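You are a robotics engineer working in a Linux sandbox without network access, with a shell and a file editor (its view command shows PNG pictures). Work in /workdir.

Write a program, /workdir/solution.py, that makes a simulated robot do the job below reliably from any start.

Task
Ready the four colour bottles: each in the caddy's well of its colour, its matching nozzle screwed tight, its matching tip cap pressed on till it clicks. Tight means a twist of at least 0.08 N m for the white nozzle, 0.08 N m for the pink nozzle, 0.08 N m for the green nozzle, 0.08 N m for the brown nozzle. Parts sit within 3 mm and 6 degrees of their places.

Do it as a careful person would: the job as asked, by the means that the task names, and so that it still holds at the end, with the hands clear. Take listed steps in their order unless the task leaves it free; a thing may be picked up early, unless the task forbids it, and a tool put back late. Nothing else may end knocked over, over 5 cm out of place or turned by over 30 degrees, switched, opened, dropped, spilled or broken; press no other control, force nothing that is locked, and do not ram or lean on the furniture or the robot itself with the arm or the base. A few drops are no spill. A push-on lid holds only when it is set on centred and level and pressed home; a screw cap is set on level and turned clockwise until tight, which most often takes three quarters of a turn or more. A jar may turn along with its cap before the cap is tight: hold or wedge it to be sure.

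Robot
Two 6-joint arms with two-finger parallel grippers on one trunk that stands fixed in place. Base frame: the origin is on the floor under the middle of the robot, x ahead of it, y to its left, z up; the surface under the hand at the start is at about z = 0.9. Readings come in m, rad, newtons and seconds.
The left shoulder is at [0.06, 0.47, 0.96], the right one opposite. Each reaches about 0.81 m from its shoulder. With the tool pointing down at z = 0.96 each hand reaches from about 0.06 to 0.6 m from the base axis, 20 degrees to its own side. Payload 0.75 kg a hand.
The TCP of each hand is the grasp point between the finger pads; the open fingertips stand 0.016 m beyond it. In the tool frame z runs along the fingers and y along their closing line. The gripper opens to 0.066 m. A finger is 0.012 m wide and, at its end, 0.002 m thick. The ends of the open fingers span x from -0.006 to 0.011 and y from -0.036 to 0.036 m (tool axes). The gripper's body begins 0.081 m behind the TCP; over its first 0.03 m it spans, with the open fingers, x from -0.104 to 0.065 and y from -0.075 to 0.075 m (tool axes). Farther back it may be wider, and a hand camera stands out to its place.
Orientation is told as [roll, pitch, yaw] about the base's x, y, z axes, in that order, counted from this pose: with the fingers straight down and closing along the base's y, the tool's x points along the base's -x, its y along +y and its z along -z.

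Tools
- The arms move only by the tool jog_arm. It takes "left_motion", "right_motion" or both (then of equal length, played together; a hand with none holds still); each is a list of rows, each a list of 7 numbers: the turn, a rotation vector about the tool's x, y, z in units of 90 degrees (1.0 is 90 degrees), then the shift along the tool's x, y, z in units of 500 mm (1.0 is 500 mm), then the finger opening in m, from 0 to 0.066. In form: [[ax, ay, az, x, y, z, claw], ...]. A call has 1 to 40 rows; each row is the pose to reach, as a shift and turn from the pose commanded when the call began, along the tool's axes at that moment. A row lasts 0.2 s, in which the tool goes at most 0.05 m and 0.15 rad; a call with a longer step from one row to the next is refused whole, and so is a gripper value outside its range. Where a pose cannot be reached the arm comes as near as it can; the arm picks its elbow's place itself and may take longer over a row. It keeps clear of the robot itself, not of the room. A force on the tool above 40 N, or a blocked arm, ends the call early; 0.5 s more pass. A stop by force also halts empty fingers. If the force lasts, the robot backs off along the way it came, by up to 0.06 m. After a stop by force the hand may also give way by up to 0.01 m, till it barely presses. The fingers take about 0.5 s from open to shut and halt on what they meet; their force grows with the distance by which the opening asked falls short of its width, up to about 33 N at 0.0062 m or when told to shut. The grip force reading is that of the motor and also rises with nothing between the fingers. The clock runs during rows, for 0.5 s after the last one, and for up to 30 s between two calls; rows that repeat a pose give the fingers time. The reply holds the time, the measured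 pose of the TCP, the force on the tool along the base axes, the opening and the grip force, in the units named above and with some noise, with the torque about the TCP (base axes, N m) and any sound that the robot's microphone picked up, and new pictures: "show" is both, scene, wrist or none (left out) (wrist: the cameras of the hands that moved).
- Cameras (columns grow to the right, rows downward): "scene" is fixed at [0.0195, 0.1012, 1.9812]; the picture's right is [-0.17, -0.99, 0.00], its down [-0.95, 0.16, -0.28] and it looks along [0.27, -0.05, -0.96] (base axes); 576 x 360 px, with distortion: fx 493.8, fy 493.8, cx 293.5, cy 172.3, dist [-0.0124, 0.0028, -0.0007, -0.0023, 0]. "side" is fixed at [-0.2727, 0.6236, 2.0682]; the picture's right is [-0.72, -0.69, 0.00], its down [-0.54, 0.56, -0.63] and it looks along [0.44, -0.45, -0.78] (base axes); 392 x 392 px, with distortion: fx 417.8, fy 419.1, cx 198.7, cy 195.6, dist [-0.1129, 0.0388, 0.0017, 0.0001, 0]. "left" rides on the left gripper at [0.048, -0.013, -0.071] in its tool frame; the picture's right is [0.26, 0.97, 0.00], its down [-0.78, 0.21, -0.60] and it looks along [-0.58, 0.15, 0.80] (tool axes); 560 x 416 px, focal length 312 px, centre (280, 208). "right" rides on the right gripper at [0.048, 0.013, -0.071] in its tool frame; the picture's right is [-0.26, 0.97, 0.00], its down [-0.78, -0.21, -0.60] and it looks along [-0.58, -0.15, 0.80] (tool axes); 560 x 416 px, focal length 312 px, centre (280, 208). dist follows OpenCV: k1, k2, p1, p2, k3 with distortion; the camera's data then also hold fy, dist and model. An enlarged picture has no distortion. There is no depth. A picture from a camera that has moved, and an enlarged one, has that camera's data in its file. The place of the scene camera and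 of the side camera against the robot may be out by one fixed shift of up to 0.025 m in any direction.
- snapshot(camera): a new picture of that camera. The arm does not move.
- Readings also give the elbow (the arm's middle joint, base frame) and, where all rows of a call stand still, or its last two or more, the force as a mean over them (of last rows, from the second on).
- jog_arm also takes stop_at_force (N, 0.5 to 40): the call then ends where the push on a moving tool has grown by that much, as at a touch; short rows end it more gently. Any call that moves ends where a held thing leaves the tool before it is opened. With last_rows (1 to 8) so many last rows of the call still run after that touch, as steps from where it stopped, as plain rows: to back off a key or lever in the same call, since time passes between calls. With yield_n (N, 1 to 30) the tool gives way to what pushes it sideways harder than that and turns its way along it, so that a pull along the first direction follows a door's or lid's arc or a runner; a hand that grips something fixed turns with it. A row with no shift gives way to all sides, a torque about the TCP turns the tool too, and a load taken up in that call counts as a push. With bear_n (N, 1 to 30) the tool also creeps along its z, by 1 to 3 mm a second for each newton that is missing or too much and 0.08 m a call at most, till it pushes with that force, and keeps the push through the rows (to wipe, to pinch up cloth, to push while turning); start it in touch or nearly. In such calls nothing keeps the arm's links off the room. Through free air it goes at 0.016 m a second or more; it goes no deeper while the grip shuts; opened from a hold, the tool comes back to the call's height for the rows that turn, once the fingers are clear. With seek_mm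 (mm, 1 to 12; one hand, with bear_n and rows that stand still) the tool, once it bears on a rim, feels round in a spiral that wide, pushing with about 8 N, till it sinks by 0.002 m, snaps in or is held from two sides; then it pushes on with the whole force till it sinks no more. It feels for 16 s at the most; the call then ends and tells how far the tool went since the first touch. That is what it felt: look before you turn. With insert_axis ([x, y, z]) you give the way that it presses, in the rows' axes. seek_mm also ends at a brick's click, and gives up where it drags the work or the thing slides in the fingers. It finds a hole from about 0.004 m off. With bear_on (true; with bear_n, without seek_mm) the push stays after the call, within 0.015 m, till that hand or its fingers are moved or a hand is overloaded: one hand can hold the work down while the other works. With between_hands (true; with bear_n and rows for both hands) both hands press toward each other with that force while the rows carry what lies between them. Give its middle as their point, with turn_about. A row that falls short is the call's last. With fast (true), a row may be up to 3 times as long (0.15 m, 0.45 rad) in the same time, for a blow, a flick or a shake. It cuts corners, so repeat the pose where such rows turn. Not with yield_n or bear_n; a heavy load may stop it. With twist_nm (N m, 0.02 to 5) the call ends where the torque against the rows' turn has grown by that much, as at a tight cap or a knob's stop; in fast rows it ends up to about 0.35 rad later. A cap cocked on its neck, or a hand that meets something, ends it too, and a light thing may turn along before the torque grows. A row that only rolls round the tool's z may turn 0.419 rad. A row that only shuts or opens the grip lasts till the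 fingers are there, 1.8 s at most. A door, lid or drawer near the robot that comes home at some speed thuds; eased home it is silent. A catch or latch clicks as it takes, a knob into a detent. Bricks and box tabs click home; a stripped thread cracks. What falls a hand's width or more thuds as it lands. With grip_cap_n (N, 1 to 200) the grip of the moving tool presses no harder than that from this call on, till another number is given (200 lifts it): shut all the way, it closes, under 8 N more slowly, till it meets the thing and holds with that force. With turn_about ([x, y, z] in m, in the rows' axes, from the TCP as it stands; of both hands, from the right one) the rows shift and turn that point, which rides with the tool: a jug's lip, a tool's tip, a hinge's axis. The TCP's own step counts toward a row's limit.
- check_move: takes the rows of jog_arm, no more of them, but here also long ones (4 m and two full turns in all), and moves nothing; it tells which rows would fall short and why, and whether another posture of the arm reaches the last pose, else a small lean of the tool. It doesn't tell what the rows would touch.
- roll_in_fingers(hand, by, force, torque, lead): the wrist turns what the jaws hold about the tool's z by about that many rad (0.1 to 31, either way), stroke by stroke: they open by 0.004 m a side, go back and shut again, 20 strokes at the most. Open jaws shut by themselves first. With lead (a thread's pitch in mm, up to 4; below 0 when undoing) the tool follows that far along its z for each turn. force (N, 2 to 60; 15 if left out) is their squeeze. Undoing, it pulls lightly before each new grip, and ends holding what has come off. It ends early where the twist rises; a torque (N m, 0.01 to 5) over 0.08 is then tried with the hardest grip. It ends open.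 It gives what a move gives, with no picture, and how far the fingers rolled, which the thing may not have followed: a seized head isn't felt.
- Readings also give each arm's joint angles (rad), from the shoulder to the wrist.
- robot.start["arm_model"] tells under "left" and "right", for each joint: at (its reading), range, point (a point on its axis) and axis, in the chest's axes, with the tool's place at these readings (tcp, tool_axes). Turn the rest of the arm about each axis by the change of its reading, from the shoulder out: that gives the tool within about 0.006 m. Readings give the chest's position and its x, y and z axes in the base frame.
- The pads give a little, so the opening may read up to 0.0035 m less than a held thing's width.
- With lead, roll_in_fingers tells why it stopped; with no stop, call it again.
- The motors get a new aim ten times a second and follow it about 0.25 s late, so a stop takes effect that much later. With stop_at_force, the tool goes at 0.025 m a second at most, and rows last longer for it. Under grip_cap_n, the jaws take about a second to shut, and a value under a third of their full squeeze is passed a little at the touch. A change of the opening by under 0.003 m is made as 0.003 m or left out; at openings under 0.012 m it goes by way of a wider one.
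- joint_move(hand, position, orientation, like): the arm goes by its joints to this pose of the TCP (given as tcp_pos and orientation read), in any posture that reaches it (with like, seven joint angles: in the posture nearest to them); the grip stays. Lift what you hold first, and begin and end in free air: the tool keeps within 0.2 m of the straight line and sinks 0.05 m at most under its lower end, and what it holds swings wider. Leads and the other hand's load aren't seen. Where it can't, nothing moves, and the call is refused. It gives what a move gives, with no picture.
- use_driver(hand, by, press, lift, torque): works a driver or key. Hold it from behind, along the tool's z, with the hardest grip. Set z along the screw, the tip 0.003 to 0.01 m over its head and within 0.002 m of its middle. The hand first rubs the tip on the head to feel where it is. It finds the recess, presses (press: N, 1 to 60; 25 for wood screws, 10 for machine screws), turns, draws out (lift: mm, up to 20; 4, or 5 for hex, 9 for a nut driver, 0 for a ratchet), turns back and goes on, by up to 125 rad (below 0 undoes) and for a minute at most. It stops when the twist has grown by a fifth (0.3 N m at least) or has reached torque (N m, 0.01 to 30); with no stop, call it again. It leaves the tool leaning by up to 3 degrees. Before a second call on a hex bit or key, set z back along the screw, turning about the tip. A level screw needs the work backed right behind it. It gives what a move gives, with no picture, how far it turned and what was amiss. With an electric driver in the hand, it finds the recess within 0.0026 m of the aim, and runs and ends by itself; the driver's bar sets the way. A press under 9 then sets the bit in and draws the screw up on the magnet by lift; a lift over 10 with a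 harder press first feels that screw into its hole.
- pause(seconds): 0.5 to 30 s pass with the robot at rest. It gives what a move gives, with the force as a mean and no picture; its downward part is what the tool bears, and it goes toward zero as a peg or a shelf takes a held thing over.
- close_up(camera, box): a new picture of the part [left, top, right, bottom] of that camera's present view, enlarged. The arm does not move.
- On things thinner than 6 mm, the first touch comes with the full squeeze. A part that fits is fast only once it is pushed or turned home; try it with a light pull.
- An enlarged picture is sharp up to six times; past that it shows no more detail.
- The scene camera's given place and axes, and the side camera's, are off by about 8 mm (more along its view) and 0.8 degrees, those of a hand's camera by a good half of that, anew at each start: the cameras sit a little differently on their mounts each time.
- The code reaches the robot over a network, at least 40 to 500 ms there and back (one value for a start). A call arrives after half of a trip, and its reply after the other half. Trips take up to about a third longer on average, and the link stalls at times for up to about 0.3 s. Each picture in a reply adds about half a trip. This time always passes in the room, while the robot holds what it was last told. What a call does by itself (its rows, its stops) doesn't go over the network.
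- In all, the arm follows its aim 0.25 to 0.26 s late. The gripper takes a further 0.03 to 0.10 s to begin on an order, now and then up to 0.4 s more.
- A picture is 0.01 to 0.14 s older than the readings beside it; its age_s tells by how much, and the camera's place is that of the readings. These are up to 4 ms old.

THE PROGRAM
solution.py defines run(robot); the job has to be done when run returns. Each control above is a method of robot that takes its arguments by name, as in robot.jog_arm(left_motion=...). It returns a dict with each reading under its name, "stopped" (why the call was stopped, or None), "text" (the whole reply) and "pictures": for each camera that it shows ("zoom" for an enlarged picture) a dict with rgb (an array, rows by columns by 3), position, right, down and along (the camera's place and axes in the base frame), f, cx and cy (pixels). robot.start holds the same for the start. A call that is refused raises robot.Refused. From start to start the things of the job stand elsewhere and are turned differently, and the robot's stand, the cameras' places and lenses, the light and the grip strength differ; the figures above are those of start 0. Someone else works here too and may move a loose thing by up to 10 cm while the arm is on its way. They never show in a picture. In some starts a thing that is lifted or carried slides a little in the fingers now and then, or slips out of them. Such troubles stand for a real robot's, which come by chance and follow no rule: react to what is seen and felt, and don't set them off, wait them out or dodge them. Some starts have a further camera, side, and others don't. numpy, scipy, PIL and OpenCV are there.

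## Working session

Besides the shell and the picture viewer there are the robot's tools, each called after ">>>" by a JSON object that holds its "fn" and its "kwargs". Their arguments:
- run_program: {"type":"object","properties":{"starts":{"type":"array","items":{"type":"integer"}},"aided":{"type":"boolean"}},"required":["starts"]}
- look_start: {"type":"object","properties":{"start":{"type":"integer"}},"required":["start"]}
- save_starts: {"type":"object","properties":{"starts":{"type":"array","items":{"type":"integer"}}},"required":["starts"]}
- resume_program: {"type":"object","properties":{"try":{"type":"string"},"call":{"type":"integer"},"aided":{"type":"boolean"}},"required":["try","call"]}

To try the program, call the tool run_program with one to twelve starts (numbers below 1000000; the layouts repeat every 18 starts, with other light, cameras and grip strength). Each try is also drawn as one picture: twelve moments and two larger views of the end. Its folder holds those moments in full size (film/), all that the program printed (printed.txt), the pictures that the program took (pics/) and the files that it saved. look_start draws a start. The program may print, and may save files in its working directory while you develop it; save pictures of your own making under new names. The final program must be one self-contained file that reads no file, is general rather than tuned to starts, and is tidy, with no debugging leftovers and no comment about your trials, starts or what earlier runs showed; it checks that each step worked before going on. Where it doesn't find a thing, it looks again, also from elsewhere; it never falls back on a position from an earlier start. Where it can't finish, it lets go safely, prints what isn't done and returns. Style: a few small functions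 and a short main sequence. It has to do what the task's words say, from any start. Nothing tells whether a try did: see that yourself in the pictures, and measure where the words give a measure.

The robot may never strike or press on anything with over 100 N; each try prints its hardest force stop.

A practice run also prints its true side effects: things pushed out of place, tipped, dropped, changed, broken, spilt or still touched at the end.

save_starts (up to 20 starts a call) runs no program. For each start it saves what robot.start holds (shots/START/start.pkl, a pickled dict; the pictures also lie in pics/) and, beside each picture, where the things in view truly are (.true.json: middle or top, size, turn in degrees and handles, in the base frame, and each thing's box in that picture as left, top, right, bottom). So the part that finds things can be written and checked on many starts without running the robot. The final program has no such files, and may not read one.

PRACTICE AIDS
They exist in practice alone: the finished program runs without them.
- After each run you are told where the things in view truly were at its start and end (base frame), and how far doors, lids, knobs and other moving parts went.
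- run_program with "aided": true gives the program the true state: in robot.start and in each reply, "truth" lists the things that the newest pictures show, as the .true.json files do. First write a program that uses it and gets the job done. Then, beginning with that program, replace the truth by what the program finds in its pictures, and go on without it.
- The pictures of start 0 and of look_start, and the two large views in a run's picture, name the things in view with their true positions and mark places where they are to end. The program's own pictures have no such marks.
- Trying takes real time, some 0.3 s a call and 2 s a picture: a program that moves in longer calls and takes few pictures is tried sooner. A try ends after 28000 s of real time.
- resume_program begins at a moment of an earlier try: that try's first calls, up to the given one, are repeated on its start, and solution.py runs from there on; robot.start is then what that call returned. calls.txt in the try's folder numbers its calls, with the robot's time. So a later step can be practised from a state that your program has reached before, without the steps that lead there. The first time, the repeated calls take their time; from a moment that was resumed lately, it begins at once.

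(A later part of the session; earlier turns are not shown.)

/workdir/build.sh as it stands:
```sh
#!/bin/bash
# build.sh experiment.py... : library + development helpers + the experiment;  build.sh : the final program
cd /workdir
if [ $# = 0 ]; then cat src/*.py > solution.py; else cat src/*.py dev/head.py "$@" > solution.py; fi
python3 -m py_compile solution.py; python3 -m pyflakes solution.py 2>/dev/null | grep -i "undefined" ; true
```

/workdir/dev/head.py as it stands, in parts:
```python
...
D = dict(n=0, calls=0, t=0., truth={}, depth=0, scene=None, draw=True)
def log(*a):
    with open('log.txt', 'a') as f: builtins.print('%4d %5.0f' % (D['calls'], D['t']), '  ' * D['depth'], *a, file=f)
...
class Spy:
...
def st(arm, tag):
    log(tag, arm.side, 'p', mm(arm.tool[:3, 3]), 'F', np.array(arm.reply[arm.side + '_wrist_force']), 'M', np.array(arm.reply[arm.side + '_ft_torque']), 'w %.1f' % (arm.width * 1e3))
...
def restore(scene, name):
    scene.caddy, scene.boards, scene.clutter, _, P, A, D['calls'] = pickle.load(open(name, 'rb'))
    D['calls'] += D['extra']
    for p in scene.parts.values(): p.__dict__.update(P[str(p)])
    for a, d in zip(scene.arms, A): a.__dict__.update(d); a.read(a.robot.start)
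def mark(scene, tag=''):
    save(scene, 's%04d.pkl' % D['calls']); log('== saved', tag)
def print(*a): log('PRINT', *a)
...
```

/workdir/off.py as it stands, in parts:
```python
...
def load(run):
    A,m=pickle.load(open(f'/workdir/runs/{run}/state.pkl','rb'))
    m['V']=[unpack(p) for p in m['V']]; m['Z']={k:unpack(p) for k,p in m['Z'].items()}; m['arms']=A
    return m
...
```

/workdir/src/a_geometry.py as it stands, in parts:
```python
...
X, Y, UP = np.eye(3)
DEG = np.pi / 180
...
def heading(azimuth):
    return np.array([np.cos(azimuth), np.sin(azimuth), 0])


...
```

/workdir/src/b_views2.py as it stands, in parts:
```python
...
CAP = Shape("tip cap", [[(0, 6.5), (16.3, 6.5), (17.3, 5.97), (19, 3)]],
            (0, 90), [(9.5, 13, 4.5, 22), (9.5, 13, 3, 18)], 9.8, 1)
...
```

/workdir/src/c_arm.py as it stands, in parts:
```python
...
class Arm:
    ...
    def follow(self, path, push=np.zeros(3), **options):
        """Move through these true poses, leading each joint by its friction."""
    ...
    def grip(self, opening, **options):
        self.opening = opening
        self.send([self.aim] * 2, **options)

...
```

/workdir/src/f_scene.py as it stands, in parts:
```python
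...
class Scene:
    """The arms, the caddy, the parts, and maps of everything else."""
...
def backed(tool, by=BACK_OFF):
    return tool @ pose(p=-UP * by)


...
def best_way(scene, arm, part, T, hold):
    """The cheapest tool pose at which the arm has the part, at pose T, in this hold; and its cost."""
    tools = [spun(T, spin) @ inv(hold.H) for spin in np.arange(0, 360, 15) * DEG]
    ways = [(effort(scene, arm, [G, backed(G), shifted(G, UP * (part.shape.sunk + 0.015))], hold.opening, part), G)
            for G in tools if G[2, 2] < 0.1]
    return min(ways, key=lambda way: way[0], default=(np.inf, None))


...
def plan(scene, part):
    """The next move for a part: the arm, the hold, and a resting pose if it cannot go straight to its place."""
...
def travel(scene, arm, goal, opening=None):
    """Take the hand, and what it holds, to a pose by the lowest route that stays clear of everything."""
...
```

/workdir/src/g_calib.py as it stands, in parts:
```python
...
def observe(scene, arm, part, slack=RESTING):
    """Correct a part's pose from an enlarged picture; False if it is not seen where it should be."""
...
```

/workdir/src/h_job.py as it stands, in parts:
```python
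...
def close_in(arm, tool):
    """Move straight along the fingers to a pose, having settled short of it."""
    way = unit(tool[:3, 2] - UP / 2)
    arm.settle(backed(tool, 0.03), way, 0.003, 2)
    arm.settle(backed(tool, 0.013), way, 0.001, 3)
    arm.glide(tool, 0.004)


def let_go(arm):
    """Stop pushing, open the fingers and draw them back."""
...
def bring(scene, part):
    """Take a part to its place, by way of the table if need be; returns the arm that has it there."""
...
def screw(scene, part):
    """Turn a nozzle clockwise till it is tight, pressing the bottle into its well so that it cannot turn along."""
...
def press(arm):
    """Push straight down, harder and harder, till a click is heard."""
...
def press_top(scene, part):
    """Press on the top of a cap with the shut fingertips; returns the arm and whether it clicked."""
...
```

>>> {"fn": "resume_program", "kwargs": {"try": "046_start4", "call": 747, "aided": true}}

```text
start 4: the program ran to its end; ended at 1533 s after 20 calls; force stops 0; side effects: none; picture: runs/047_start4/film.png
truly, at the start (base frame, m): colour caddy middle [0.37, 0.117, 0.921], turned -100.0 degrees; white squeeze bottle middle [0.4, 0.34, 0.967], turned -100.0 degrees; pink squeeze bottle middle [0.31, 0.34, 0.967], turned -92.0 degrees; green squeeze bottle middle [0.31, 0.43, 0.967], turned -84.0 degrees; brown squeeze bottle middle [0.4, 0.43, 0.967], turned -76.0 degrees; white nozzle middle [0.395, -0.21, 0.93], turned -90.0 degrees; pink nozzle middle [0.244, -0.28, 0.915], turned -175.0 degrees; green nozzle middle [0.42, -0.39, 0.915], turned 99.0 degrees; brown nozzle middle [0.387, -0.16, 0.93], turned -90.0 degrees; white tip cap middle [0.315, -0.16, 0.917], turned -90.0 degrees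; pink tip cap middle [0.511, -0.197, 0.906], turned 56.0 degrees; green tip cap middle [0.375, -0.272, 0.914], turned 116.0 degrees; brown tip cap middle [0.311, -0.193, 0.914], turned 12.0 degrees; nozzle board middle [0.355, -0.185, 0.907], turned -90.0 degrees; colour bottle leaflet middle [0.571, 0.072, 1.033], turned -92.0 degrees; bottle board middle [0.355, 0.385, 0.904], turned -90.0 degrees
truly, at the end (base frame, m): colour caddy middle [0.369, 0.117, 0.921], turned -100.0 degrees; white squeeze bottle middle [0.395, 0.215, 0.971], turned 142.0 degrees; pink squeeze bottle middle [0.383, 0.149, 0.971], turned 30.0 degrees; green squeeze bottle middle [0.37, 0.082, 0.971], turned 59.0 degrees; brown squeeze bottle middle [0.357, 0.015, 0.971], turned 86.0 degrees; white nozzle middle [0.395, 0.215, 1.041], turned 146.0 degrees; pink nozzle middle [0.383, 0.149, 1.041], turned 15.0 degrees; green nozzle middle [0.37, 0.082, 1.041], turned -107.0 degrees; brown nozzle middle [0.357, 0.015, 1.041], turned 33.0 degrees; white tip cap middle [0.314, -0.161, 0.917], turned -90.0 degrees; pink tip cap middle [0.511, -0.197, 0.906], turned 56.0 degrees; green tip cap middle [0.37, 0.082, 1.063], turned -158.0 degrees; brown tip cap middle [0.357, 0.015, 1.062], turned -34.0 degrees; colour bottle leaflet middle [0.571, 0.072, 1.033], turned -92.0 degrees; nozzle cap middle [0.554, -0.432, 1.061], turned -70.0 degrees; titanium dioxide bottle middle [0.554, -0.432, 0.975], turned -70.0 degrees
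truly, parts that move: digital scale tare button slides from 0 (shut) to 2 (open) mm: -0 at the start, -0 to -0 on the way, -0 at the end
```

```bash
cd /workdir; cat runs/047_start4/log.txt | cut -c1-200; grep -n -i "click\|press\|push" start0/pics/*.json | head; python3 - <<'EOF'
import pickle,glob
s=pickle.load(open(sorted(glob.glob('/workdir/shots/4/start.pkl'))[0],'rb'))
import json
for f in glob.glob('/workdir/shots/4/pics/*scene.true.json')+glob.glob('/workdir/shots/4/*scene.true.json'):
    for t in json.load(open(f)) if isinstance(json.load(open(f)),list) else json.load(open(f)).get('things',[]):
        if 'green' in t['name']: print(t)
EOF
```

```text
 751  1510  observe green tip cap share 0.83 moved [ 0.  -0.1  0.1] 0.1deg est-truth [ 9.1 -2.1 -0.5] z1.0630 tilt 0/0
 756  1520  closed in [ 0.1 -0.2 -0.5] left p [ 378.2   80.7 1090.1] F [ 3.3 -4.1  3.3] M [ 0.07  0.02 -0.04] w 0.0
 758  1522  push [ -0.  -0. -14.] off [-1.   1.7 -1. ] [0.3 0.3 0.2] left p [ 377.2   82.5 1089. ] F [-0.1  0.1 15.1] M [-0.04  0.01 -0.06] w 0.0
 759  1523  push [ -0.  -0. -24.] off [-1.   1.7 -1.2] [0.4 0.3 0.4] left p [ 377.2   82.6 1088.8] F [-0.3  0.4 24.6] M [-0.05  0.    0.  ] w 0.0
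 760  1525  push [ -0.  -0. -29.] off [-1.   1.8 -1.2] [0.4 0.4 0.4] left p [ 377.2   82.7 1088.8] F [ 1.3 -1.2 29.8] M [-0.01  0.06  0.01] w 0.0
 761  1526  push [ -0.  -0. -32.] off [-1.   1.8 -1.2] [0.4 0.4 0.4] left p [ 377.2   82.7 1088.8] F [ 0.7 -0.8 33.2] M [-0.02  0.05 -0.01] w 0.0
 762  1527  push [ -0.  -0. -35.] off [-0.8  2.1 -1.2] [0.4 0.3 0.4] left p [ 377.4   82.9 1088.8] F [ 1.8 -1.1 37.1] M [ 0.02  0.18 -0.03] w 0.0
 763  1528  push [ -0.  -0. -38.] off [-0.9  2.1 -1.1] [0.4 0.3 0.4] left p [ 377.3   82.9 1088.9] F [-0.3  0.6 39. ] M [-0.05  0.03  0.  ] w 0.0
 766  1533  top False
 767  1533  observe green tip cap share 0.81 moved [-0.1  0.  -0.1] 0.1deg est-truth [ 9.  -2.  -0.6] z1.0630 tilt 0/0
{'name': 'green squeeze bottle', 'centre': [0.31, 0.43, 0.967], 'size': [0.045, 0.045, 0.119], 'yaw': -84.0, 'tilt': 0, 'foot_top_z': [0.908, 1.027], 'box': [393, 64, 420, 94]}
{'name': 'green nozzle', 'centre': [0.42, -0.39, 0.915], 'size': [0.03, 0.03, 0.045], 'yaw': 99.0, 'tilt': 90, 'foot_top_z': [0.9, 0.93], 'box': [176, 302, 194, 321]}
{'name': 'green tip cap', 'centre': [0.375, -0.272, 0.914], 'size': [0.013, 0.013, 0.019], 'yaw': 116.0, 'tilt': 90, 'foot_top_z': [0.908, 0.921], 'box': [210, 262, 218, 270]}
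```

```bash
cd /workdir && cat > dev/m2.py <<'EOF'
def run(robot):
    robot = Spy(robot); scene = Scene(robot); restore(scene, '/workdir/runs/046_start4/s0747.pkl'); D['scene'] = scene
    try:
        part = scene.parts[CAP, 'white']; D['cur'] = str(part)
        arm = bring(scene, part); log('heard', arm.heard)
        let_go(arm); observe(scene, arm, part)
        arm, ok = press_top(scene, part); log('top', ok); observe(scene, arm, part)
        part = scene.parts[CAP, 'green']; D['cur'] = str(part)
        arm, hold, rest = plan(scene, part)
        planned, tool = part.T, best_way(scene, arm, part, part.T, hold)[1]
        travel(scene, arm, backed(tool), hold.opening)
        observe(scene, arm, part)
        arm.hold, arm.heard = copy.copy(hold), ""
        close_in(arm, part.T @ inv(planned) @ tool)
        arm.grip(0); st(arm, 'gripped')
        mark(scene)
        tool = arm.tool
        for f in (-3, -5, -7):
            arm.follow([tool] * 3, UP * -f); observe(scene, arm, part)
        arm.follow([tool] * 3)
        log('press', press(arm)); observe(scene, arm, part)
    except Exception: log(traceback.format_exc())
EOF
./build.sh dev/m2.py && echo ok
```

```text
ok
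```

>>> {"fn": "resume_program", "kwargs": {"try": "046_start4", "call": 747, "aided": true}}

```text
start 4: the program ran to its end; ended at 1596 s after 59 calls; force stops 0; side effects: green nozzle is still touched; green tip is still touched; picture: runs/048_start4/film.png
truly, at the start (base frame, m): colour caddy middle [0.37, 0.117, 0.921], turned -100.0 degrees; white squeeze bottle middle [0.4, 0.34, 0.967], turned -100.0 degrees; pink squeeze bottle middle [0.31, 0.34, 0.967], turned -92.0 degrees; green squeeze bottle middle [0.31, 0.43, 0.967], turned -84.0 degrees; brown squeeze bottle middle [0.4, 0.43, 0.967], turned -76.0 degrees; white nozzle middle [0.395, -0.21, 0.93], turned -90.0 degrees; pink nozzle middle [0.244, -0.28, 0.915], turned -175.0 degrees; green nozzle middle [0.42, -0.39, 0.915], turned 99.0 degrees; brown nozzle middle [0.387, -0.16, 0.93], turned -90.0 degrees; white tip cap middle [0.315, -0.16, 0.917], turned -90.0 degrees; pink tip cap middle [0.511, -0.197, 0.906], turned 56.0 degrees; green tip cap middle [0.375, -0.272, 0.914], turned 116.0 degrees; brown tip cap middle [0.311, -0.193, 0.914], turned 12.0 degrees; nozzle board middle [0.355, -0.185, 0.907], turned -90.0 degrees; colour bottle leaflet middle [0.571, 0.072, 1.033], turned -92.0 degrees; bottle board middle [0.355, 0.385, 0.904], turned -90.0 degrees
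truly, at the end (base frame, m): colour caddy middle [0.369, 0.117, 0.921], turned -100.0 degrees; white squeeze bottle middle [0.395, 0.215, 0.971], turned 142.0 degrees; pink squeeze bottle middle [0.383, 0.149, 0.971], turned 30.0 degrees; green squeeze bottle middle [0.37, 0.083, 0.972], turned 59.0 degrees; brown squeeze bottle middle [0.357, 0.015, 0.971], turned 86.0 degrees; white nozzle middle [0.395, 0.215, 1.041], turned 146.0 degrees; pink nozzle middle [0.383, 0.149, 1.041], turned 15.0 degrees; green nozzle middle [0.37, 0.084, 1.041], turned -106.0 degrees; brown nozzle middle [0.357, 0.015, 1.041], turned 33.0 degrees; white tip cap middle [0.395, 0.215, 1.062], turned -56.0 degrees; pink tip cap middle [0.511, -0.197, 0.906], turned 56.0 degrees; green tip cap middle [0.371, 0.086, 1.076], turned -146.0 degrees; brown tip cap middle [0.357, 0.015, 1.062], turned -34.0 degrees; colour bottle leaflet middle [0.571, 0.072, 1.033], turned -92.0 degrees; nozzle cap middle [0.554, -0.432, 1.061], turned -70.0 degrees; nozzle board middle [0.354, -0.186, 0.907], turned -90.0 degrees
```

```bash
cd /workdir; cat runs/048_start4/log.txt | cut -c1-200
```

```text
 749  1508  plan white tip cap left lean 45 roll 0 None
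 752  1518  observe white tip cap share 1.00 moved [-1.5 -1.1 -0.2] 0.0deg est-truth [ 9.3 -2.3  0.3] z0.9170 tilt 0/0
 756  1526  closed in [-0.8 -0.3 -0.4] left p [ 319.7 -158.   927.3] F [-1.9  5.   0. ] M [-0.07  0.    0.03] w 22.1
 759  1528  hold white tip cap share 0.99 moved [-0.2 -0.   0.6] 0.4deg est-truth [ 9.3 -1.8 -0.9] z0.9370 tilt 1/0
 762  1535  hold white tip cap share 1.00 moved [-0.3 -0.1 -0.4] 0.1deg est-truth [ 8.5 -1.8  0.6] z1.0890 tilt 1/0
 764  1538  observe white nozzle share 0.91 moved [-0.3  0.1  0.7] 0.3deg est-truth [ 8.3 -1.8  0.3] z1.0410 tilt 0/0
 767  1542  lowered -0.2 off [-0.1 -0.6  0.8] left p [ 398.2  216.  1073.5] F [0.2 0.  1.7] M [0.05 0.04 0.  ] w 12.2
 767  1542  heard 
 771  1546  observe white tip cap share 0.99 moved [ 0.  -0.2  0. ] 0.0deg est-truth [ 9.2 -2.   0.5] z1.0630 tilt 0/0
 773  1551  observe white tip cap share 0.93 moved [ 0.3 -0.1 -0.1] 0.2deg est-truth [ 9.5 -2.1  0.4] z1.0630 tilt 0/0
 779  1562  closed in [-0.   0.2  0.1] left p [ 402.2  213.8 1091.4] F [-0.3 -0.3  0.6] M [ 0.    0.05 -0.06] w 0.0
 781  1564    push [-0. -0. -8.] off [ 0.   0.4 -0.2] [-0.  -0.   0.4] left p [ 403.3  213.4 1090.3] F [-0.8 -0.3 14.2] M [ 0.    0.06 -0.02] w 0.0
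 782  1565    push [ -0.  -0. -14.] off [-1.2  1.2 -1.2] [0.3 0.3 0.4] left p [ 402.1  214.2 1089.3] F [-0.8  0.5 16.6] M [-0.02  0.04 -0.03] w 0.0
 783  1566    !! jog_arm None heard: snap
 783  1566    push [ -0.  -0. -19.] off [-0.9  1.1 -1.5] [0.2 0.2 0.4] left p [ 402.4  214.1 1089. ] F [-1.3  0.1 25.3] M [-0.02  0.07 -0.05] w 0.0
 784  1568  pressed True left p [ 404.   214.4 1089.2] F [ 1.2 -1.4  6.2] M [ 0.01  0.09 -0.02] w 0.0
 786  1570  top True
 787  1570  observe white tip cap share 0.90 moved [ 0.1 -0.1 -1.2] 0.2deg est-truth [ 8.6 -2.2  0.2] z1.0620 tilt 0/0
 787  1570  plan green tip cap left lean 15 roll 0 None
 789  1576  observe green tip cap share 0.86 moved [ 0.1 -0.2  0.3] 0.1deg est-truth [ 9.1 -2.1 -0.3] z1.0630 tilt 0/0
 792  1582  closed in [-0.3  0.4  1.1] left p [ 378.6   80.4 1075.9] F [-0.1 -0.3  2.7] M [ 0.06 -0.03  0.01] w 22.1
 793  1583  gripped left p [ 379.    80.7 1075.8] F [-1.2  0.3  2. ] M [-0.04  0.02 -0.04] w 12.2
 793  1583  == saved 
 794  1584  push [0. 0. 3.] off [0.6 1.6 1.9] [ 0.  -0.2  0.4] left p [ 379.6   82.3 1077.8] F [-0.1 -0.4 -2.4] M [-0.03 -0.02 -0.07] w 12.2
 795  1584  observe green tip cap share 0.96 moved [1.1 1.6 2. ] 0.1deg est-truth [ 9.3 -2.6 -0.3] z1.0650 tilt 0/0
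 796  1586  push [0. 0. 5.] off [1.  1.  6.4] [-0.5 -0.6  0.4] left p [ 380.    81.7 1082.2] F [ 0.2 -0.6 -1.1] M [ 0.08 -0.01 -0.07] w 12.2
 797  1586  observe green tip cap share 0.50 moved [-3.   0.9  6.3] 0.2deg est-truth [ 8.3 -1.6 -5.3] z1.0700 tilt 1/0
 798  1588  push [0. 0. 7.] off [ 1.9  1.1 10. ] [-0.7 -1.   0.5] left p [ 381.    81.8 1085.8] F [ 0.8 -0.7  0. ] M [-0.01  0.03 -0.07] w 12.2
 799  1588  observe green tip cap share 0.40 moved [-2.7  1.5  1.5] 0.3deg est-truth [ 7.3 -1.6 -8.3] z1.0730 tilt 1/0
 801  1591    push [-0. -0. -8.] off [0.2 1.3 0.1] [0.3 0.1 0.4] left p [ 381.3   82.8 1085.5] F [0.4 0.1 4.7] M [-0.03  0.01 -0.01] w 12.2
 802  1592    push [ -0.  -0. -14.] off [ 0.2  1.2 -0.3] [0.2 0.1 0.5] left p [ 381.3   82.7 1085.1] F [ 1.6 -2.5 16.2] M [-0.01  0.04 -0.04] w 12.2
 803  1593    push [ -0.  -0. -19.] off [-0.1  1.3 -4.4] [0.8 0.6 0.5] left p [ 381.    82.9 1081. ] F [ 1.2  0.5 17.6] M [-0.09  0.02 -0.05] w 12.2
 804  1595    push [ -0.  -0. -24.] off [ -0.8   1.5 -15.9] [1.9 1.8 0.4] left p [ 380.3   83.  1069.5] F [-0.5 -2.  16.1] M [-0.16  0.04 -0.05] w 9.9
 805  1596  pressed False left p [ 379.6   83.6 1069.6] F [ 1.  -1.8  2.3] M [ 0.02  0.06 -0.08] w 9.6
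 805  1596  press False
 806  1596  observe green tip cap share 0.29 moved [-3.7  0.1 -0.2] 0.1deg est-truth [  9.3  -4.6 -11.3] z1.0760 tilt 2/0
```

```bash
cd /workdir && cat > dev/m2.py <<'EOF'
def run(robot):
    robot = Spy(robot); scene = Scene(robot); restore(scene, '/workdir/runs/046_start4/s0747.pkl'); D['scene'] = scene
    try:
        part = scene.parts[CAP, 'green']; D['cur'] = str(part)
        log(D['truth'][str(part)], D['truth']['green nozzle'], D['truth']['green bottle'])
        part.seated = False
        arm = bring(scene, part)
        log('press', press(arm)); observe(scene, arm, part)
        let_go(arm); observe(scene, arm, part)
        if 'snap' not in arm.heard:
            arm, ok = press_top(scene, part); log('top', ok); observe(scene, arm, part)
    except Exception: log(traceback.format_exc())
EOF
./build.sh dev/m2.py && echo ok
```

```text
ok
```

>>> {"fn": "resume_program", "kwargs": {"try": "046_start4", "call": 747, "aided": true}}

```text
start 4: the program ran to its end; ended at 1565 s after 45 calls; force stops 0; side effects: none; picture: runs/049_start4/film.png
truly, at the start (base frame, m): colour caddy middle [0.37, 0.117, 0.921], turned -100.0 degrees; white squeeze bottle middle [0.4, 0.34, 0.967], turned -100.0 degrees; pink squeeze bottle middle [0.31, 0.34, 0.967], turned -92.0 degrees; green squeeze bottle middle [0.31, 0.43, 0.967], turned -84.0 degrees; brown squeeze bottle middle [0.4, 0.43, 0.967], turned -76.0 degrees; white nozzle middle [0.395, -0.21, 0.93], turned -90.0 degrees; pink nozzle middle [0.244, -0.28, 0.915], turned -175.0 degrees; green nozzle middle [0.42, -0.39, 0.915], turned 99.0 degrees; brown nozzle middle [0.387, -0.16, 0.93], turned -90.0 degrees; white tip cap middle [0.315,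 -0.16, 0.917], turned -90.0 degrees; pink tip cap middle [0.511, -0.197, 0.906], turned 56.0 degrees; green tip cap middle [0.375, -0.272, 0.914], turned 116.0 degrees; brown tip cap middle [0.311, -0.193, 0.914], turned 12.0 degrees; nozzle board middle [0.355, -0.185, 0.907], turned -90.0 degrees; colour bottle leaflet middle [0.571, 0.072, 1.033], turned -92.0 degrees; bottle board middle [0.355, 0.385, 0.904], turned -90.0 degrees
truly, at the end (base frame, m): colour caddy middle [0.369, 0.117, 0.921], turned -100.0 degrees; white squeeze bottle middle [0.395, 0.215, 0.971], turned 142.0 degrees; pink squeeze bottle middle [0.383, 0.149, 0.971], turned 30.0 degrees; green squeeze bottle middle [0.37, 0.082, 0.971], turned 60.0 degrees; brown squeeze bottle middle [0.357, 0.015, 0.971], turned 86.0 degrees; white nozzle middle [0.395, 0.215, 1.041], turned 146.0 degrees; pink nozzle middle [0.383, 0.149, 1.041], turned 15.0 degrees; green nozzle middle [0.37, 0.082, 1.041], turned -106.0 degrees; brown nozzle middle [0.357, 0.015, 1.041], turned 33.0 degrees; white tip cap middle [0.314, -0.161, 0.917], turned -90.0 degrees; pink tip cap middle [0.511, -0.197, 0.906], turned 56.0 degrees; green tip cap middle [0.37, 0.082, 1.063], turned -146.0 degrees; brown tip cap middle [0.357, 0.015, 1.062], turned -34.0 degrees; colour bottle leaflet middle [0.571, 0.072, 1.033], turned -92.0 degrees; nozzle cap middle [0.554, -0.432, 1.061], turned -70.0 degrees; titanium dioxide bottle middle [0.554, -0.432, 0.975], turned -70.0 degrees
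```

```bash
cd /workdir; cat runs/049_start4/log.txt | cut -c1-600; grep -n "green nozzle" runs/046_start4/log.txt | cut -c1-170; sed -n '/stroke.*lean/,$p' runs/046_start4/log.txt | sed -n '30,70p' | cut -c1-170
```

```text
 749  1508  {'name': 'green tip cap', 'centre': [0.37, 0.082, 1.063], 'size': [0.013, 0.013, 0.019], 'yaw': -157.0, 'tilt': 0, 'foot_top_z': [1.054, 1.073]} {'name': 'green nozzle', 'centre': [0.37, 0.082, 1.041], 'size': [0.03, 0.03, 0.045], 'yaw': -106.0, 'tilt': 0, 'foot_top_z': [1.018, 1.063]} {'name': 'green squeeze bottle', 'centre': [0.37, 0.082, 0.971], 'size': [0.045, 0.045, 0.119], 'yaw': 59.0, 'tilt': 0, 'foot_top_z': [0.912, 1.031]}
 749  1508  plan green tip cap left lean 15 roll 0 None
 751  1512  observe green tip cap share 0.85 moved [-0.  -0.1  0.1] 0.0deg est-truth [ 9.1 -2.  -0.5] z1.0630 tilt 0/0
 755  1520  closed in [-0.5  0.5  2. ] left p [ 378.4   80.7 1076.7] F [ 1.3 -1.4  1.4] M [ 0.07 -0.02 -0.01] w 22.1
 758  1523  hold green tip cap share 0.97 moved [ 0.2 -0.6 -0.9] 1.3deg est-truth [ 8.9 -2.3 -0. ] z1.0960 tilt 0/1
 760  1525  hold green tip cap share 0.97 moved [ 0.  -0.2  0.1] 0.2deg est-truth [ 8.9 -2.5 -0. ] z1.0910 tilt 1/0
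 763  1529  observe green nozzle share 0.98 moved [-0.3  0.4  0.2] 0.2deg est-truth [ 8.8 -1.9 -0.2] z1.0410 tilt 0/0
 766  1534  lowered 0.6 off [-1.2 -0.   1.6] left p [ 377.3   80.9 1076.5] F [ 4.1 -4.6  2.9] M [ 0.01 -0.03 -0.04] w 12.2
 767  1535    push [-0. -0. -8.] off [-0.2  1.1 -0.1] [ 0.4 -0.2  0.5] left p [ 377.1   82.  1076.4] F [ 0.9 -1.3  9.5] M [-0.11 -0.06 -0.09] w 12.2
 768  1536    push [ -0.  -0. -14.] off [-0.7  1.1 -0.4] [0.4 0.1 0.4] left p [ 376.6   82.  1076.1] F [ 0.1  1.3 14. ] M [-0.08 -0.12 -0.03] w 12.2
 769  1538    push [ -0.  -0. -19.] off [-0.7  1.4 -2.5] [0.7 0.3 0.6] left p [ 376.6   82.3 1074. ] F [ 1.9 -1.9 17.1] M [-0.06  0.01 -0.02] w 12.2
 770  1539    push [ -0.  -0. -24.] off [ -0.8   2.  -16.5] [2.3 1.5 0.5] left p [ 376.5   82.8 1060. ] F [ 3.  -2.6 15.2] M [-0.05 -0.09 -0.05] w 11.7
 771  1540  pressed False left p [ 375.3   84.4 1060.4] F [-2.   2.7  0.2] M [-0.09 -0.03 -0.02] w 11.7
 771  1540  press False
 772  1540  observe green tip cap share 0.94 moved [-1.6  2.5  0.6] 0.3deg est-truth [ 8.1 -2.4 -0.5] z1.0640 tilt 2/0
 776  1544  observe green tip cap share 0.85 moved [ 1.9 -2.8 -0.8] 0.3deg est-truth [ 9.  -2.3 -0.3] z1.0630 tilt 0/0
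 778  1546  observe green tip cap share 0.82 moved [-0.  -0.3  0.1] 0.1deg est-truth [ 9.  -2.6 -0.3] z1.0630 tilt 0/0
 782  1553  closed in [ 0.7 -0.2 -0.9] left p [ 378.7   80.3 1089.9] F [ 2.6 -3.8  3.2] M [0.06 0.   0.01] w 0.0
 784  1555    push [-0. -0. -8.] off [-1.   1.2 -0.3] [0.3 0.3 0.4] left p [ 377.6   81.7 1089.6] F [-0.2 -0.6  9.1] M [ 0.08  0.02 -0.02] w 0.0
 785  1556    push [ -0.  -0. -14.] off [-1.   1.7 -0.5] [0.4 0.5 0.4] left p [ 377.6   82.2 1089.4] F [-1.8 -0.3 14.6] M [-0.08  0.05 -0.01] w 0.0
 786  1558    push [ -0.  -0. -19.] off [-1.1  1.6 -0.8] [0.4 0.5 0.4] left p [ 377.5   82.1 1089.1] F [ 1.1 -0.8 19.5] M [ 0.09  0.04 -0.06] w 0.0
 787  1559    push [ -0.  -0. -24.] off [-0.7  1.9 -1. ] [0.4 0.5 0.4] left p [ 377.9   82.4 1088.9] F [ 0.4 -0.9 28. ] M [ 0.02  0.11 -0.06] w 0.0
 788  1560    push [ -0.  -0. -29.] off [-0.8  2.  -0.9] [0.4 0.5 0.5] left p [ 377.8   82.5 1089. ] F [-0.7  0.2 28.3] M [-0.14 -0.03 -0.04] w 0.0
 789  1562  pressed False left p [ 376.9   83.3 1089.7] F [-1.5  0.   3.5] M [ 0.01  0.02 -0.05] w 0.0
 791  1565  top False
 792  1565  observe green tip cap share 0.83 moved [ 0.1  0.3 -0.2] 0.1deg est-truth [ 9.1 -2.3 -0.5] z1.0630 tilt 0/0
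87: 302   655  plan green nozzle right lean 45 roll 1 None
88: 307   675  observe green nozzle share 0.99 moved [-1.4 -0.   1.1] 0.5deg est-truth [ 9.1 -2.9  1.1] z0.9150 tilt 90/90
90: 313   684  hold green nozzle share 0.97 moved [-0.   0.1 -0.4] 0.3deg est-truth [ 8.9 -2.9  1.1] z0.9430 tilt 91/91
91: 316   693  hold green nozzle share 0.99 moved [ 0.1  0.2 -0.4] 0.1deg est-truth [ 9.2 -2.1  0.5] z1.0740 tilt 1/0
94: 326   706  observe green nozzle share 1.00 moved [-0.6 -0.6  0.8] 0.3deg est-truth [ 9.5 -2.5  0.8] z1.0450 tilt 0/0
96: 331   725  observe green nozzle share 0.98 moved [-0.7 -0.4 -0.1] 0.2deg est-truth [ 8.7 -2.9  0.7] z1.0450 tilt 0/0
112: 386   836  observe green nozzle share 0.97 moved [0.4 1.  0.4] 0.3deg est-truth [ 9.1 -2.9  0. ] z1.0410 tilt 0/0
113: 386   836  == saved ready_nozzle green nozzle True
195: 615  1323  observe green nozzle share 0.95 moved [-0.  -0.4  0.4] 0.1deg est-truth [ 9.1 -2.3  0. ] z1.0410 tilt 0/0
 310   681  closed in [0.5 0.5 1.4] right p [ 430.9 -400.4  926.8] F [0.6 0.9 1.6] M [ 0.02  0.09 -0.03] w 42.1
 313   684  hold green nozzle share 0.97 moved [-0.   0.1 -0.4] 0.3deg est-truth [ 8.9 -2.9  1.1] z0.9430 tilt 91/91
 316   693  hold green nozzle share 0.99 moved [ 0.1  0.2 -0.4] 0.1deg est-truth [ 9.2 -2.1  0.5] z1.0740 tilt 1/0
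 318   696  observe green bottle share 0.70 moved [ 0.4 -0.3 -0.1] 0.1deg est-truth [10.  -2.8  0.4] z0.9710 tilt 0/0
 322   702  lowered 0.6 off [ 0.1 -0.3  1.6] right p [ 377.5   70.2 1037.8] F [3.5 2.1 1.5] M [-0.09 -0.02  0.04] w 28.9
 326   706  observe green nozzle share 1.00 moved [-0.6 -0.6  0.8] 0.3deg est-truth [ 9.5 -2.5  0.8] z1.0450 tilt 0/0
 326   706  stroke left lean 15 142
 331   725  observe green nozzle share 0.98 moved [-0.7 -0.4 -0.1] 0.2deg est-truth [ 8.7 -2.9  0.7] z1.0450 tilt 0/0
 335   732  closed in [-0.3  0.2 -0.3] left p [ 378.3   79.3 1045. ] F [ 3.1 -5.   1.7] M [0.03 0.   0.01] w 35.9
 338   742    push [ -1.  -3. -15.] off [-0.5  0.   0. ] [ 0.6 -0.3  0.5] left p [ 378.3   79.3 1044.2] F [ 0.5  3.9 12.4] M [-0.05 -0.21  0.05] w 28.9
 340   744  stroke 18/18 False left p [ 378.5   81.  1043.9] F [-1.2  1.9 -2.5] M [-0.06 -0.02 -0.09] w 35.9
 345   758    push [ -1.  -3. -15.] off [-0.7 -0.  -0.2] [ 0.7 -0.2  0.5] left p [ 378.1   79.2 1042.8] F [-0.8  4.  11.5] M [ 0.02 -0.15  0.11] w 29.1
 347   761  stroke 18/18 False left p [ 378.1   80.5 1042.6] F [-3.1  2.3 -2.6] M [-0.06  0.03 -0.03] w 36.1
 352   775    push [ -1.  -3. -15.] off [ 1.   0.6 -0.7] [ 0.9 -0.3  0.5] left p [ 379.8   79.8 1041.2] F [ 0.5  3.5 10.2] M [-0.02 -0.22  0.07] w 28.9
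 354   778  stroke 18/18 False left p [ 380.6   80.6 1041. ] F [ 0.8 -1.9  1. ] M [ 0.07 -0.01 -0.01] w 35.9
 359   792    push [ -1.  -3. -17.] off [-0.3 -0.2 -0.3] [ 0.9 -0.1  0.5] left p [ 378.5   79.  1040.5] F [ 0.4  4.5 14.3] M [-0.05 -0.15  0.2 ] w 29.1
 361   794  stroke 18/18 False left p [ 378.6   80.6 1042.7] F [-2.6  3.3 -1.3] M [-0.05  0.01 -0.04] w 36.1
 366   808    push [ -1.  -4. -20.] off [-0.6 -1.  -1.8] [ 0.9 -0.1  0.6] left p [ 378.2   78.2 1039. ] F [ 1.7  5.7 15.1] M [-0.04 -0.23  0.2 ] w 28.9
 368   810  stroke 18/18 False left p [ 377.9   79.8 1040.4] F [-2.   2.1 -2.4] M [-0.05 -0.06 -0.05] w 35.9
 373   820    !! jog_arm stopped in row 5 (left hand): the torque grew by the amount asked; the commanded pose is now the measured one stopped in row 5 (left hand): the t
 375   823  stroke 3/18 True left p [ 373.6   78.6 1040.3] F [-2.   3.3 -1.6] M [-0.04  0.02 -0.04] w 35.9
 379   828    !! jog_arm stopped in row 4 (left hand): the torque grew by the amount asked; the commanded pose is now the measured one stopped in row 4 (left hand): the t
 381   831  stroke 0/18 True left p [ 376.9   78.3 1041. ] F [-2.7  2.9 -2. ] M [-0.03 -0.03  0.  ] w 35.9
 386   836  observe green nozzle share 0.97 moved [0.4 1.  0.4] 0.3deg est-truth [ 9.1 -2.9  0. ] z1.0410 tilt 0/0
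 386   836  == saved ready_nozzle green nozzle True
 386   836  plan pink nozzle right lean 45 roll 1 [ 0.     0.     1.     0.32  -0.12   0.908]
 391   859  observe pink nozzle share 1.00 moved [-1.6  0.6  1. ] 0.1deg est-truth [ 7.8 -2.   1. ] z0.9150 tilt 90/90
 394   864  closed in [-0.3  0.2 -0.3] right p [ 259.6 -281.1  925. ] F [-0.8  1.2  2.1] M [-0.05  0.01 -0.01] w 41.9
 397   867  hold pink nozzle share 0.98 moved [0.5 0.  0.3] 0.6deg est-truth [ 7.9 -1.5  0.8] z0.9440 tilt 90/90
 400   876  hold pink nozzle share 1.02 moved [-0.2 -0.1  0.3] 0.2deg est-truth [ 9.7 -2.3  0.2] z0.9510 tilt 0/0
 404   883  lowered 1.2 off [-0.  -0.6  1.2] right p [ 312.3 -116.   923.6] F [ 0.4 -0.1  2.7] M [-0.08  0.03 -0.05] w 28.9
 407   887  plan pink nozzle left lean 30 roll 1 None
 413   909  observe pink nozzle share 1.00 moved [0.2 0.  0.7] 0.0deg est-truth [ 9.2 -2.   1.1] z0.9300 tilt 0/0
 417   917  closed in [-1.2  0.6 -1. ] left p [ 313.6 -114.   924.1] F [-1.2  5.7 -0.3] M [ 0.02  0.03 -0.01] w 40.8
 420   919  hold pink nozzle share 1.00 moved [ 1.  -0.5  0.6] 0.3deg est-truth [ 9.7 -1.7 -0.5] z0.9500 tilt 1/0
 423   927  hold pink nozzle share 0.98 moved [-0.  -0.  -0.2] 0.4deg est-truth [ 9.2 -1.5 -0.1] z1.0710 tilt 1/0
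 425   929  observe pink bottle share 0.83 moved [-0.6 -0.6 -0.1] 0.2deg est-truth [ 9.1 -1.6  0.4] z0.9710 tilt 0/0
 428   935  lowered 0.4 off [-0.  -0.8  0.4] left p [ 382.2  146.2 1039. ] F [ 0.9 -0.4  5.2] M [0.02 0.16 0.01] w 29.1
 432   938  observe pink nozzle share 0.99 moved [-0.2 -0.4  0.5] 0.1deg est-truth [ 8.8 -1.2  0.5] z1.0450 tilt 0/0
 432   938  stroke left lean 0 142
 435   947  observe pink nozzle share 1.00 moved [-0.3 -0.4  0.2] 0.2deg est-truth [ 8.5 -1.5  0.7] z1.0450 tilt 0/0
```

```bash
cd /workdir && cat > dev/m2.py <<'EOF'
def run(robot):
    robot = Spy(robot); scene = Scene(robot); restore(scene, '/workdir/runs/046_start4/s0747.pkl'); D['scene'] = scene
    global press
    def press(arm):
        tool = arm.tool
        for force in (14, 28):
            arm.follow([tool] * 3, -UP * force)
        for a in np.arange(0, 720, 90) * DEG:
            if 'snap' not in arm.heard:
                arm.follow([tool] * 3, -UP * 28 + heading(a) * (3 if a < 6 else 7)); st(arm, 'wiggle %s' % heading(a)); log(D['truth']['green tip cap'])
        arm.follow([arm.tool] * 2)
        return "snap" in arm.heard
    try:
        part = scene.parts[CAP, 'green']; D['cur'] = str(part)
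        arm, ok = press_top(scene, part); log('top', ok); observe(scene, arm, part)
        if not ok:
            log(D['truth']['green nozzle'], D['truth']['green bottle'])
            keep = part.T; part.T = None
            screw(scene, part.seat); part.T = keep
            log(D['truth']['green nozzle'], D['truth']['green bottle'])
            arm, ok = press_top(scene, part); log('top', ok); observe(scene, arm, part)
    except Exception: log(traceback.format_exc())
EOF
./build.sh dev/m2.py && echo ok
```

```text
ok
```

>>> {"fn": "resume_program", "kwargs": {"try": "046_start4", "call": 747, "aided": true}}

```text
start 4: the program ran to its end; ended at 1535 s after 21 calls; force stops 0; side effects: none; picture: runs/050_start4/film.png
truly, at the start (base frame, m): colour caddy middle [0.37, 0.117, 0.921], turned -100.0 degrees; white squeeze bottle middle [0.4, 0.34, 0.967], turned -100.0 degrees; pink squeeze bottle middle [0.31, 0.34, 0.967], turned -92.0 degrees; green squeeze bottle middle [0.31, 0.43, 0.967], turned -84.0 degrees; brown squeeze bottle middle [0.4, 0.43, 0.967], turned -76.0 degrees; white nozzle middle [0.395, -0.21, 0.93], turned -90.0 degrees; pink nozzle middle [0.244, -0.28, 0.915], turned -175.0 degrees; green nozzle middle [0.42, -0.39, 0.915], turned 99.0 degrees; brown nozzle middle [0.387, -0.16, 0.93], turned -90.0 degrees; white tip cap middle [0.315, -0.16, 0.917], turned -90.0 degrees; pink tip cap middle [0.511, -0.197, 0.906], turned 56.0 degrees; green tip cap middle [0.375, -0.272, 0.914], turned 116.0 degrees; brown tip cap middle [0.311, -0.193, 0.914], turned 12.0 degrees; nozzle board middle [0.355, -0.185, 0.907], turned -90.0 degrees; colour bottle leaflet middle [0.571, 0.072, 1.033], turned -92.0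 degrees; bottle board middle [0.355, 0.385, 0.904], turned -90.0 degrees
truly, at the end (base frame, m): colour caddy middle [0.369, 0.117, 0.921], turned -100.0 degrees; white squeeze bottle middle [0.395, 0.215, 0.971], turned 142.0 degrees; pink squeeze bottle middle [0.383, 0.149, 0.971], turned 30.0 degrees; green squeeze bottle middle [0.37, 0.082, 0.971], turned 61.0 degrees; brown squeeze bottle middle [0.357, 0.015, 0.971], turned 86.0 degrees; white nozzle middle [0.395, 0.215, 1.041], turned 146.0 degrees; pink nozzle middle [0.383, 0.149, 1.041], turned 15.0 degrees; green nozzle middle [0.37, 0.082, 1.041], turned -105.0 degrees; brown nozzle middle [0.357, 0.015, 1.041], turned 33.0 degrees; white tip cap middle [0.314, -0.161, 0.917], turned -90.0 degrees; pink tip cap middle [0.511, -0.197, 0.906], turned 56.0 degrees; green tip cap middle [0.37, 0.082, 1.062], turned -156.0 degrees; brown tip cap middle [0.357, 0.015, 1.062], turned -34.0 degrees; colour bottle leaflet middle [0.571, 0.072, 1.033], turned -92.0 degrees; nozzle cap middle [0.554, -0.432, 1.061], turned -70.0 degrees; titanium dioxide bottle middle [0.554, -0.432, 0.975], turned -70.0 degrees
```

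```bash
cd /workdir; grep -v "{'name': 'green tip" runs/050_start4/log.txt | cut -c1-400
```

```text
 751  1510  observe green tip cap share 0.84 moved [ 0.1 -0.3  0.2] 0.1deg est-truth [ 9.1 -2.2 -0.4] z1.0630 tilt 0/0
 756  1520  closed in [ 0.6  0.1 -0.7] left p [ 378.8   81.  1089.9] F [ 3.3 -4.1  3.7] M [ 0.03  0.02 -0.02] w 0.0
 758  1522  push [ -0.  -0. -14.] off [-1.   1.7 -0.5] [0.3 0.3 0. ] left p [ 377.7   82.8 1089.4] F [ 0.8  0.6 14.5] M [-0.07  0.05 -0.09] w 0.0
 759  1523  push [ -0.  -0. -28.] off [-1.1  1.9 -0.8] [0.4 0.3 0.2] left p [ 377.7   83.  1089.1] F [ 1.4 -1.6 29.1] M [ 0.02  0.05 -0.02] w 0.0
 760  1524  push [  3.   0. -28.] off [ 0.   2.8 -1. ] [0.4 0.4 0.4] left p [ 378.8   83.9 1088.9] F [-4.  -0.3 28.9] M [-0.07  0.1   0.03] w 0.0
 760  1524  wiggle [1. 0. 0.] left p [ 378.8   83.9 1088.9] F [-4.  -0.3 28.9] M [-0.07  0.1   0.03] w 0.0
 761  1526  push [  0.   3. -28.] off [-0.5  3.5 -0.8] [0.6 0.6 0.7] left p [ 378.3   84.6 1089.1] F [-2.6 -2.  29. ] M [-0.15  0.02 -0.07] w 0.0
 761  1526  wiggle [0. 1. 0.] left p [ 378.3   84.6 1089.1] F [-2.6 -2.  29. ] M [-0.15  0.02 -0.07] w 0.0
 762  1527  push [ -3.   0. -28.] off [-3.9  1.7 -1.1] [0.7 0.6 0.3] left p [ 374.8   82.8 1088.8] F [ 1.1  2.7 29.9] M [-0.04 -0.06  0.  ] w 0.0
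 762  1527  wiggle [-1.  0.  0.] left p [ 374.8   82.8 1088.8] F [ 1.1  2.7 29.9] M [-0.04 -0.06  0.  ] w 0.0
 763  1528  push [ -0.  -3. -28.] off [-3.5  0.6 -0.8] [0.4 0.5 0.2] left p [ 375.2   81.6 1089.1] F [ 1.3  3.7 27.6] M [ 0.07  0.05 -0.01] w 0.0
 763  1528  wiggle [-0. -1.  0.] left p [ 375.2   81.6 1089.1] F [ 1.3  3.7 27.6] M [ 0.07  0.05 -0.01] w 0.0
 764  1530  ## MOVED green nozzle [0.368, 0.082, 1.041] -> [0.377, 0.087, 1.042] tilt 4
 764  1530  !! jog_arm None heard: snap
 764  1530  push [  7.  -0. -28.] off [8.7 7.7 0.1] [-0.2  0.2  1.9] left p [ 387.5   88.8 1090.1] F [-3.8 -5.1 30.5] M [-0.01  0.16  0.01] w 0.0
 764  1530  wiggle [ 1. -0.  0.] left p [ 387.5   88.8 1090.1] F [-3.8 -5.1 30.5] M [-0.01  0.16  0.01] w 0.0
 765  1531  ## MOVED green nozzle [0.377, 0.087, 1.042] -> [0.37, 0.082, 1.041] tilt 0
 767  1534  top True
 768  1534  observe green tip cap share 0.84 moved [-0.3 -0.2 -0.9] 0.1deg est-truth [ 8.8 -2.4 -0.3] z1.0620 tilt 0/0
```

```bash
cd /workdir && grep "{'name': 'green tip" runs/050_start4/log.txt | cut -c1-400; grep -B12 -A8 "^1148\|^1281" runs/03*/log.txt | cut -c1-200 | head -70
```

```text
 760  1524  {'name': 'green tip cap', 'centre': [0.37, 0.084, 1.062], 'size': [0.013, 0.013, 0.019], 'yaw': -157.0, 'tilt': 7, 'foot_top_z': [1.052, 1.073]}
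 761  1526  {'name': 'green tip cap', 'centre': [0.37, 0.085, 1.062], 'size': [0.013, 0.013, 0.019], 'yaw': -157.0, 'tilt': 8, 'foot_top_z': [1.052, 1.073]}
 762  1527  {'name': 'green tip cap', 'centre': [0.367, 0.083, 1.063], 'size': [0.013, 0.013, 0.019], 'yaw': -156.0, 'tilt': 8, 'foot_top_z': [1.052, 1.073]}
 763  1528  {'name': 'green tip cap', 'centre': [0.367, 0.082, 1.063], 'size': [0.013, 0.013, 0.019], 'yaw': -156.0, 'tilt': 7, 'foot_top_z': [1.052, 1.073]}
 764  1530  {'name': 'green tip cap', 'centre': [0.378, 0.089, 1.063], 'size': [0.013, 0.013, 0.019], 'yaw': -156.0, 'tilt': 6, 'foot_top_z': [1.052, 1.073]}
runs/038_start13/log.txt-1121  1976    push [ -0.  -0. -25.] off [ 0.3  0.3 -4. ] [-0.4  0.1 -0. ] right p [ 363.9  -38.4 1066.1] F [ 0.6  1.1 25.4] M [ 0.07  0.01 -0.04] w 12.1
runs/038_start13/log.txt-1122  1977  pressed True right p [ 364.2  -38.3 1066.1] F [0.2 0.7 3.4] M [-0.04  0.    0.1 ] w 12.1
runs/038_start13/log.txt-1125  1981  == saved ready_cap brown tip cap True
runs/038_start13/log.txt-1125  1981  plan green tip cap right lean 90 roll 1 None
runs/038_start13/log.txt-1128  1989  observe green tip cap share 1.00 moved [ 0.8 -1.2  0.8] 0.0deg est-truth [8.7 4.7 0.4] z0.9150 tilt 90/90
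runs/038_start13/log.txt-1130  1992  closed in [ 0.5  0.5 -0.7] right p [ 345.1 -274.6  926.4] F [0.7 0.7 1. ] M [-0.06  0.05  0.05] w 22.0
runs/038_start13/log.txt-1133  1995  hold green tip cap share 1.00 moved [0.3 0.  0.6] 0.8deg est-truth [ 8.3  5.1 -0.1] z0.9450 tilt 90/91
runs/038_start13/log.txt-1137  2008  hold green tip cap share 0.99 moved [0.3 0.5 0.5] 0.3deg est-truth [2.4 7.1 0.3] z1.0920 tilt 0/0
runs/038_start13/log.txt-1140  2010  observe green nozzle share 0.95 moved [1.7 0.4 0.1] 0.5deg est-truth [ 3.1  6.6 -0.3] z1.0410 tilt 0/1
runs/038_start13/log.txt-1145  2016  lowered 1.3 right p [ 376.2   31.8 1060.7] F [0.5 1.6 2.7] M [-0.04  0.03  0.04] w 12.1
runs/038_start13/log.txt-1146  2017    push [-0. -0. -8.] off [-0.1 -0.  -0.2] [-0.  -0.1 -0.1] right p [ 376.1   31.8 1060.4] F [ 1.1  0.7 12.1] M [-0.02 -0.08 -0.02] w 12.1
runs/038_start13/log.txt-1147  2018    push [ -0.  -0. -14.] off [-0.1  0.3 -0.5] [-0.1 -0.3 -0.1] right p [ 376.1   32.1 1060.2] F [ 1.4  1.3 17.3] M [ 0.   -0.12 -0.05] w 12.1
runs/038_start13/log.txt:1148  2020    !! jog_arm None heard: snap
runs/038_start13/log.txt:1148  2020    push [ -0.  -0. -20.] off [-0.2  0.2 -9.1] [-1.   0.5  0.2] right p [ 376.    32.  1051.6] F [-1.3 -2.  18.7] M [ 0.04 -0.27  0.  ] w 12.1
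runs/038_start13/log.txt-1149  2021  pressed True right p [ 376.1   31.8 1051.3] F [0.4 1.  3.6] M [ 0.04 -0.02  0.06] w 11.8
runs/038_start13/log.txt-1152  2024  == saved ready_cap green tip cap True
runs/038_start13/log.txt-1152  2024  plan pink tip cap right lean 60 roll 1 None
runs/038_start13/log.txt-1156  2037  observe pink tip cap share 1.00 moved [ 0.8 -1.6  0.8] 0.4deg est-truth [7.9 6.4 1.4] z0.9140 tilt 89/90
runs/038_start13/log.txt-1160  2042  closed in [-0.8 -0.2  0.2] right p [ 483.4 -217.9  927.3] F [ 2.4  2.  -0.8] M [ 0.06 -0.02  0.02] w 22.0
runs/038_start13/log.txt-1163  2044  hold pink tip cap share 1.02 moved [-1.5  0.4  0.7] 1.8deg est-truth [6.7 7.9 1.3] z0.9460 tilt 90/88
runs/038_start13/log.txt-1167  2057  hold pink tip cap share 0.87 moved [-0.1 -0.2  2.6] 6.7deg est-truth [-0.3  5.9  5.3] z1.0930 tilt 2/6
runs/038_start13/log.txt-1171  2060  observe pink nozzle share 1.00 moved [-0.2  0.4  0. ] 0.0deg est-truth [ 1.5  7.3 -0.4] z1.0410 tilt 0/0
--
runs/038_start13/log.txt-1250  2163  hold pink tip cap share 0.98 moved [-3.2 -0.2  4.7] 10.0deg est-truth [-2.2  5.5  3.7] z1.0920 tilt 1/10
runs/038_start13/log.txt-1256  2168  observe pink nozzle share 0.97 moved [-0.2 -0.6  0. ] 0.2deg est-truth [ 1.6  6.9 -0.4] z1.0410 tilt 0/0
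runs/038_start13/log.txt-1266  2179    push [-0. -0. -4.] off [ 0.8 -1.   6.7] [ 0.2 -0.8 -0.4] right p [ 405.2   92.  1065. ] F [-1.6 -0.6  6.3] M [ 0.03 -0.17 -0.01] w 12.1
runs/038_start13/log.txt-1267  2180    push [-0. -0. -8.] off [ 0.9 -0.3  6.2] [ 0.4 -1.1 -0.1] right p [ 405.4   92.7 1064.5] F [-0.7  2.9 12.4] M [-0.01 -0.27 -0.04] w 12.1
runs/038_start13/log.txt-1267  2180  lowered 4.4 right p [ 405.4   92.7 1064.5] F [-0.7  2.9 12.4] M [-0.01 -0.27 -0.04] w 12.1
runs/038_start13/log.txt-1270  2182  hold pink tip cap share 0.79 moved [-7.1 -1.7  9.6] 30.4deg est-truth [-8.4  4.6 13.7] z1.0830 tilt 9/31
runs/038_start13/log.txt-1273  2185  observe pink nozzle share 0.83 moved [-0.3 -0.2  0.1] 0.2deg est-truth [ 2.3  7.8 -0.3] z1.0410 tilt 0/0
runs/038_start13/log.txt-1276  2189  lowered 1.4 right p [ 415.2   97.  1052.7] F [-0.4  0.8  1.4] M [-0.03  0.19 -0.05] w 12.1
runs/038_start13/log.txt-1277  2190    push [-0. -0. -8.] off [-0.1  0.1 -2.8] [-0.1  0.  -0.1] right p [ 415.1   97.1 1049.9] F [-1.  -1.3 10.6] M [-0.11  0.31 -0.05] w 12.1
runs/038_start13/log.txt-1278  2192    push [ -0.  -0. -14.] off [-0.2  0.3 -2.8] [-0.2 -0.1  0.1] right p [ 414.9   97.3 1049.8] F [-0.1  1.2 15.5] M [-0.09  0.34 -0.21] w 12.1
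runs/038_start13/log.txt-1279  2193    push [ -0.  -0. -20.] off [-0.2  0.5 -2.9] [-0.2 -0.1  0.1] right p [ 415.    97.5 1049.8] F [-0.8  0.6 24.3] M [-0.18  0.58 -0.2 ] w 12.1
runs/038_start13/log.txt-1280  2194    push [ -0.  -0. -25.] off [-0.2  0.5 -2.9] [-0.4 -0.1  0.1] right p [ 415.    97.5 1049.8] F [-0.8  1.7 29.5] M [-0.23  0.7  -0.31] w 12.1
runs/038_start13/log.txt:1281  2196    push [ -0.  -0. -30.] off [-0.1  0.4 -2.9] [-0.4 -0.2  0.2] right p [ 415.    97.4 1049.8] F [-0.3  1.4 33.8] M [-0.31  0.74 -0.35] w 12.1
runs/038_start13/log.txt-1282  2197  pressed False right p [ 413.7   98.2 1050. ] F [-1.5  1.5  3.8] M [-0.12  0.37 -0.07] w 12.1
runs/038_start13/log.txt-1284  2199  !! jog_arm None heard: thud
runs/038_start13/log.txt-1286  2201  observe pink tip cap share 0.43 moved [2.6 0.5 0.2] 0.1deg est-truth [-88.8   4.7 155.7] z0.9070 tilt 90/0
runs/038_start13/log.txt-1289  2213  PRINT the right arm did not get to [ 0.27 -0.47  1.17]
runs/038_start13/log.txt-1290  2216  PRINT the right arm did not get to [ 0.27 -0.47  1.17]
runs/038_start13/log.txt-1291  2221  PRINT the right arm did not get to [ 0.27 -0.47  1.17]
runs/038_start13/log.txt-1292  2224  PRINT the right arm did not get to [ 0.27 -0.47  1.17]
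runs/038_start13/log.txt-1292  2224  == saved ready_cap pink tip cap False
```

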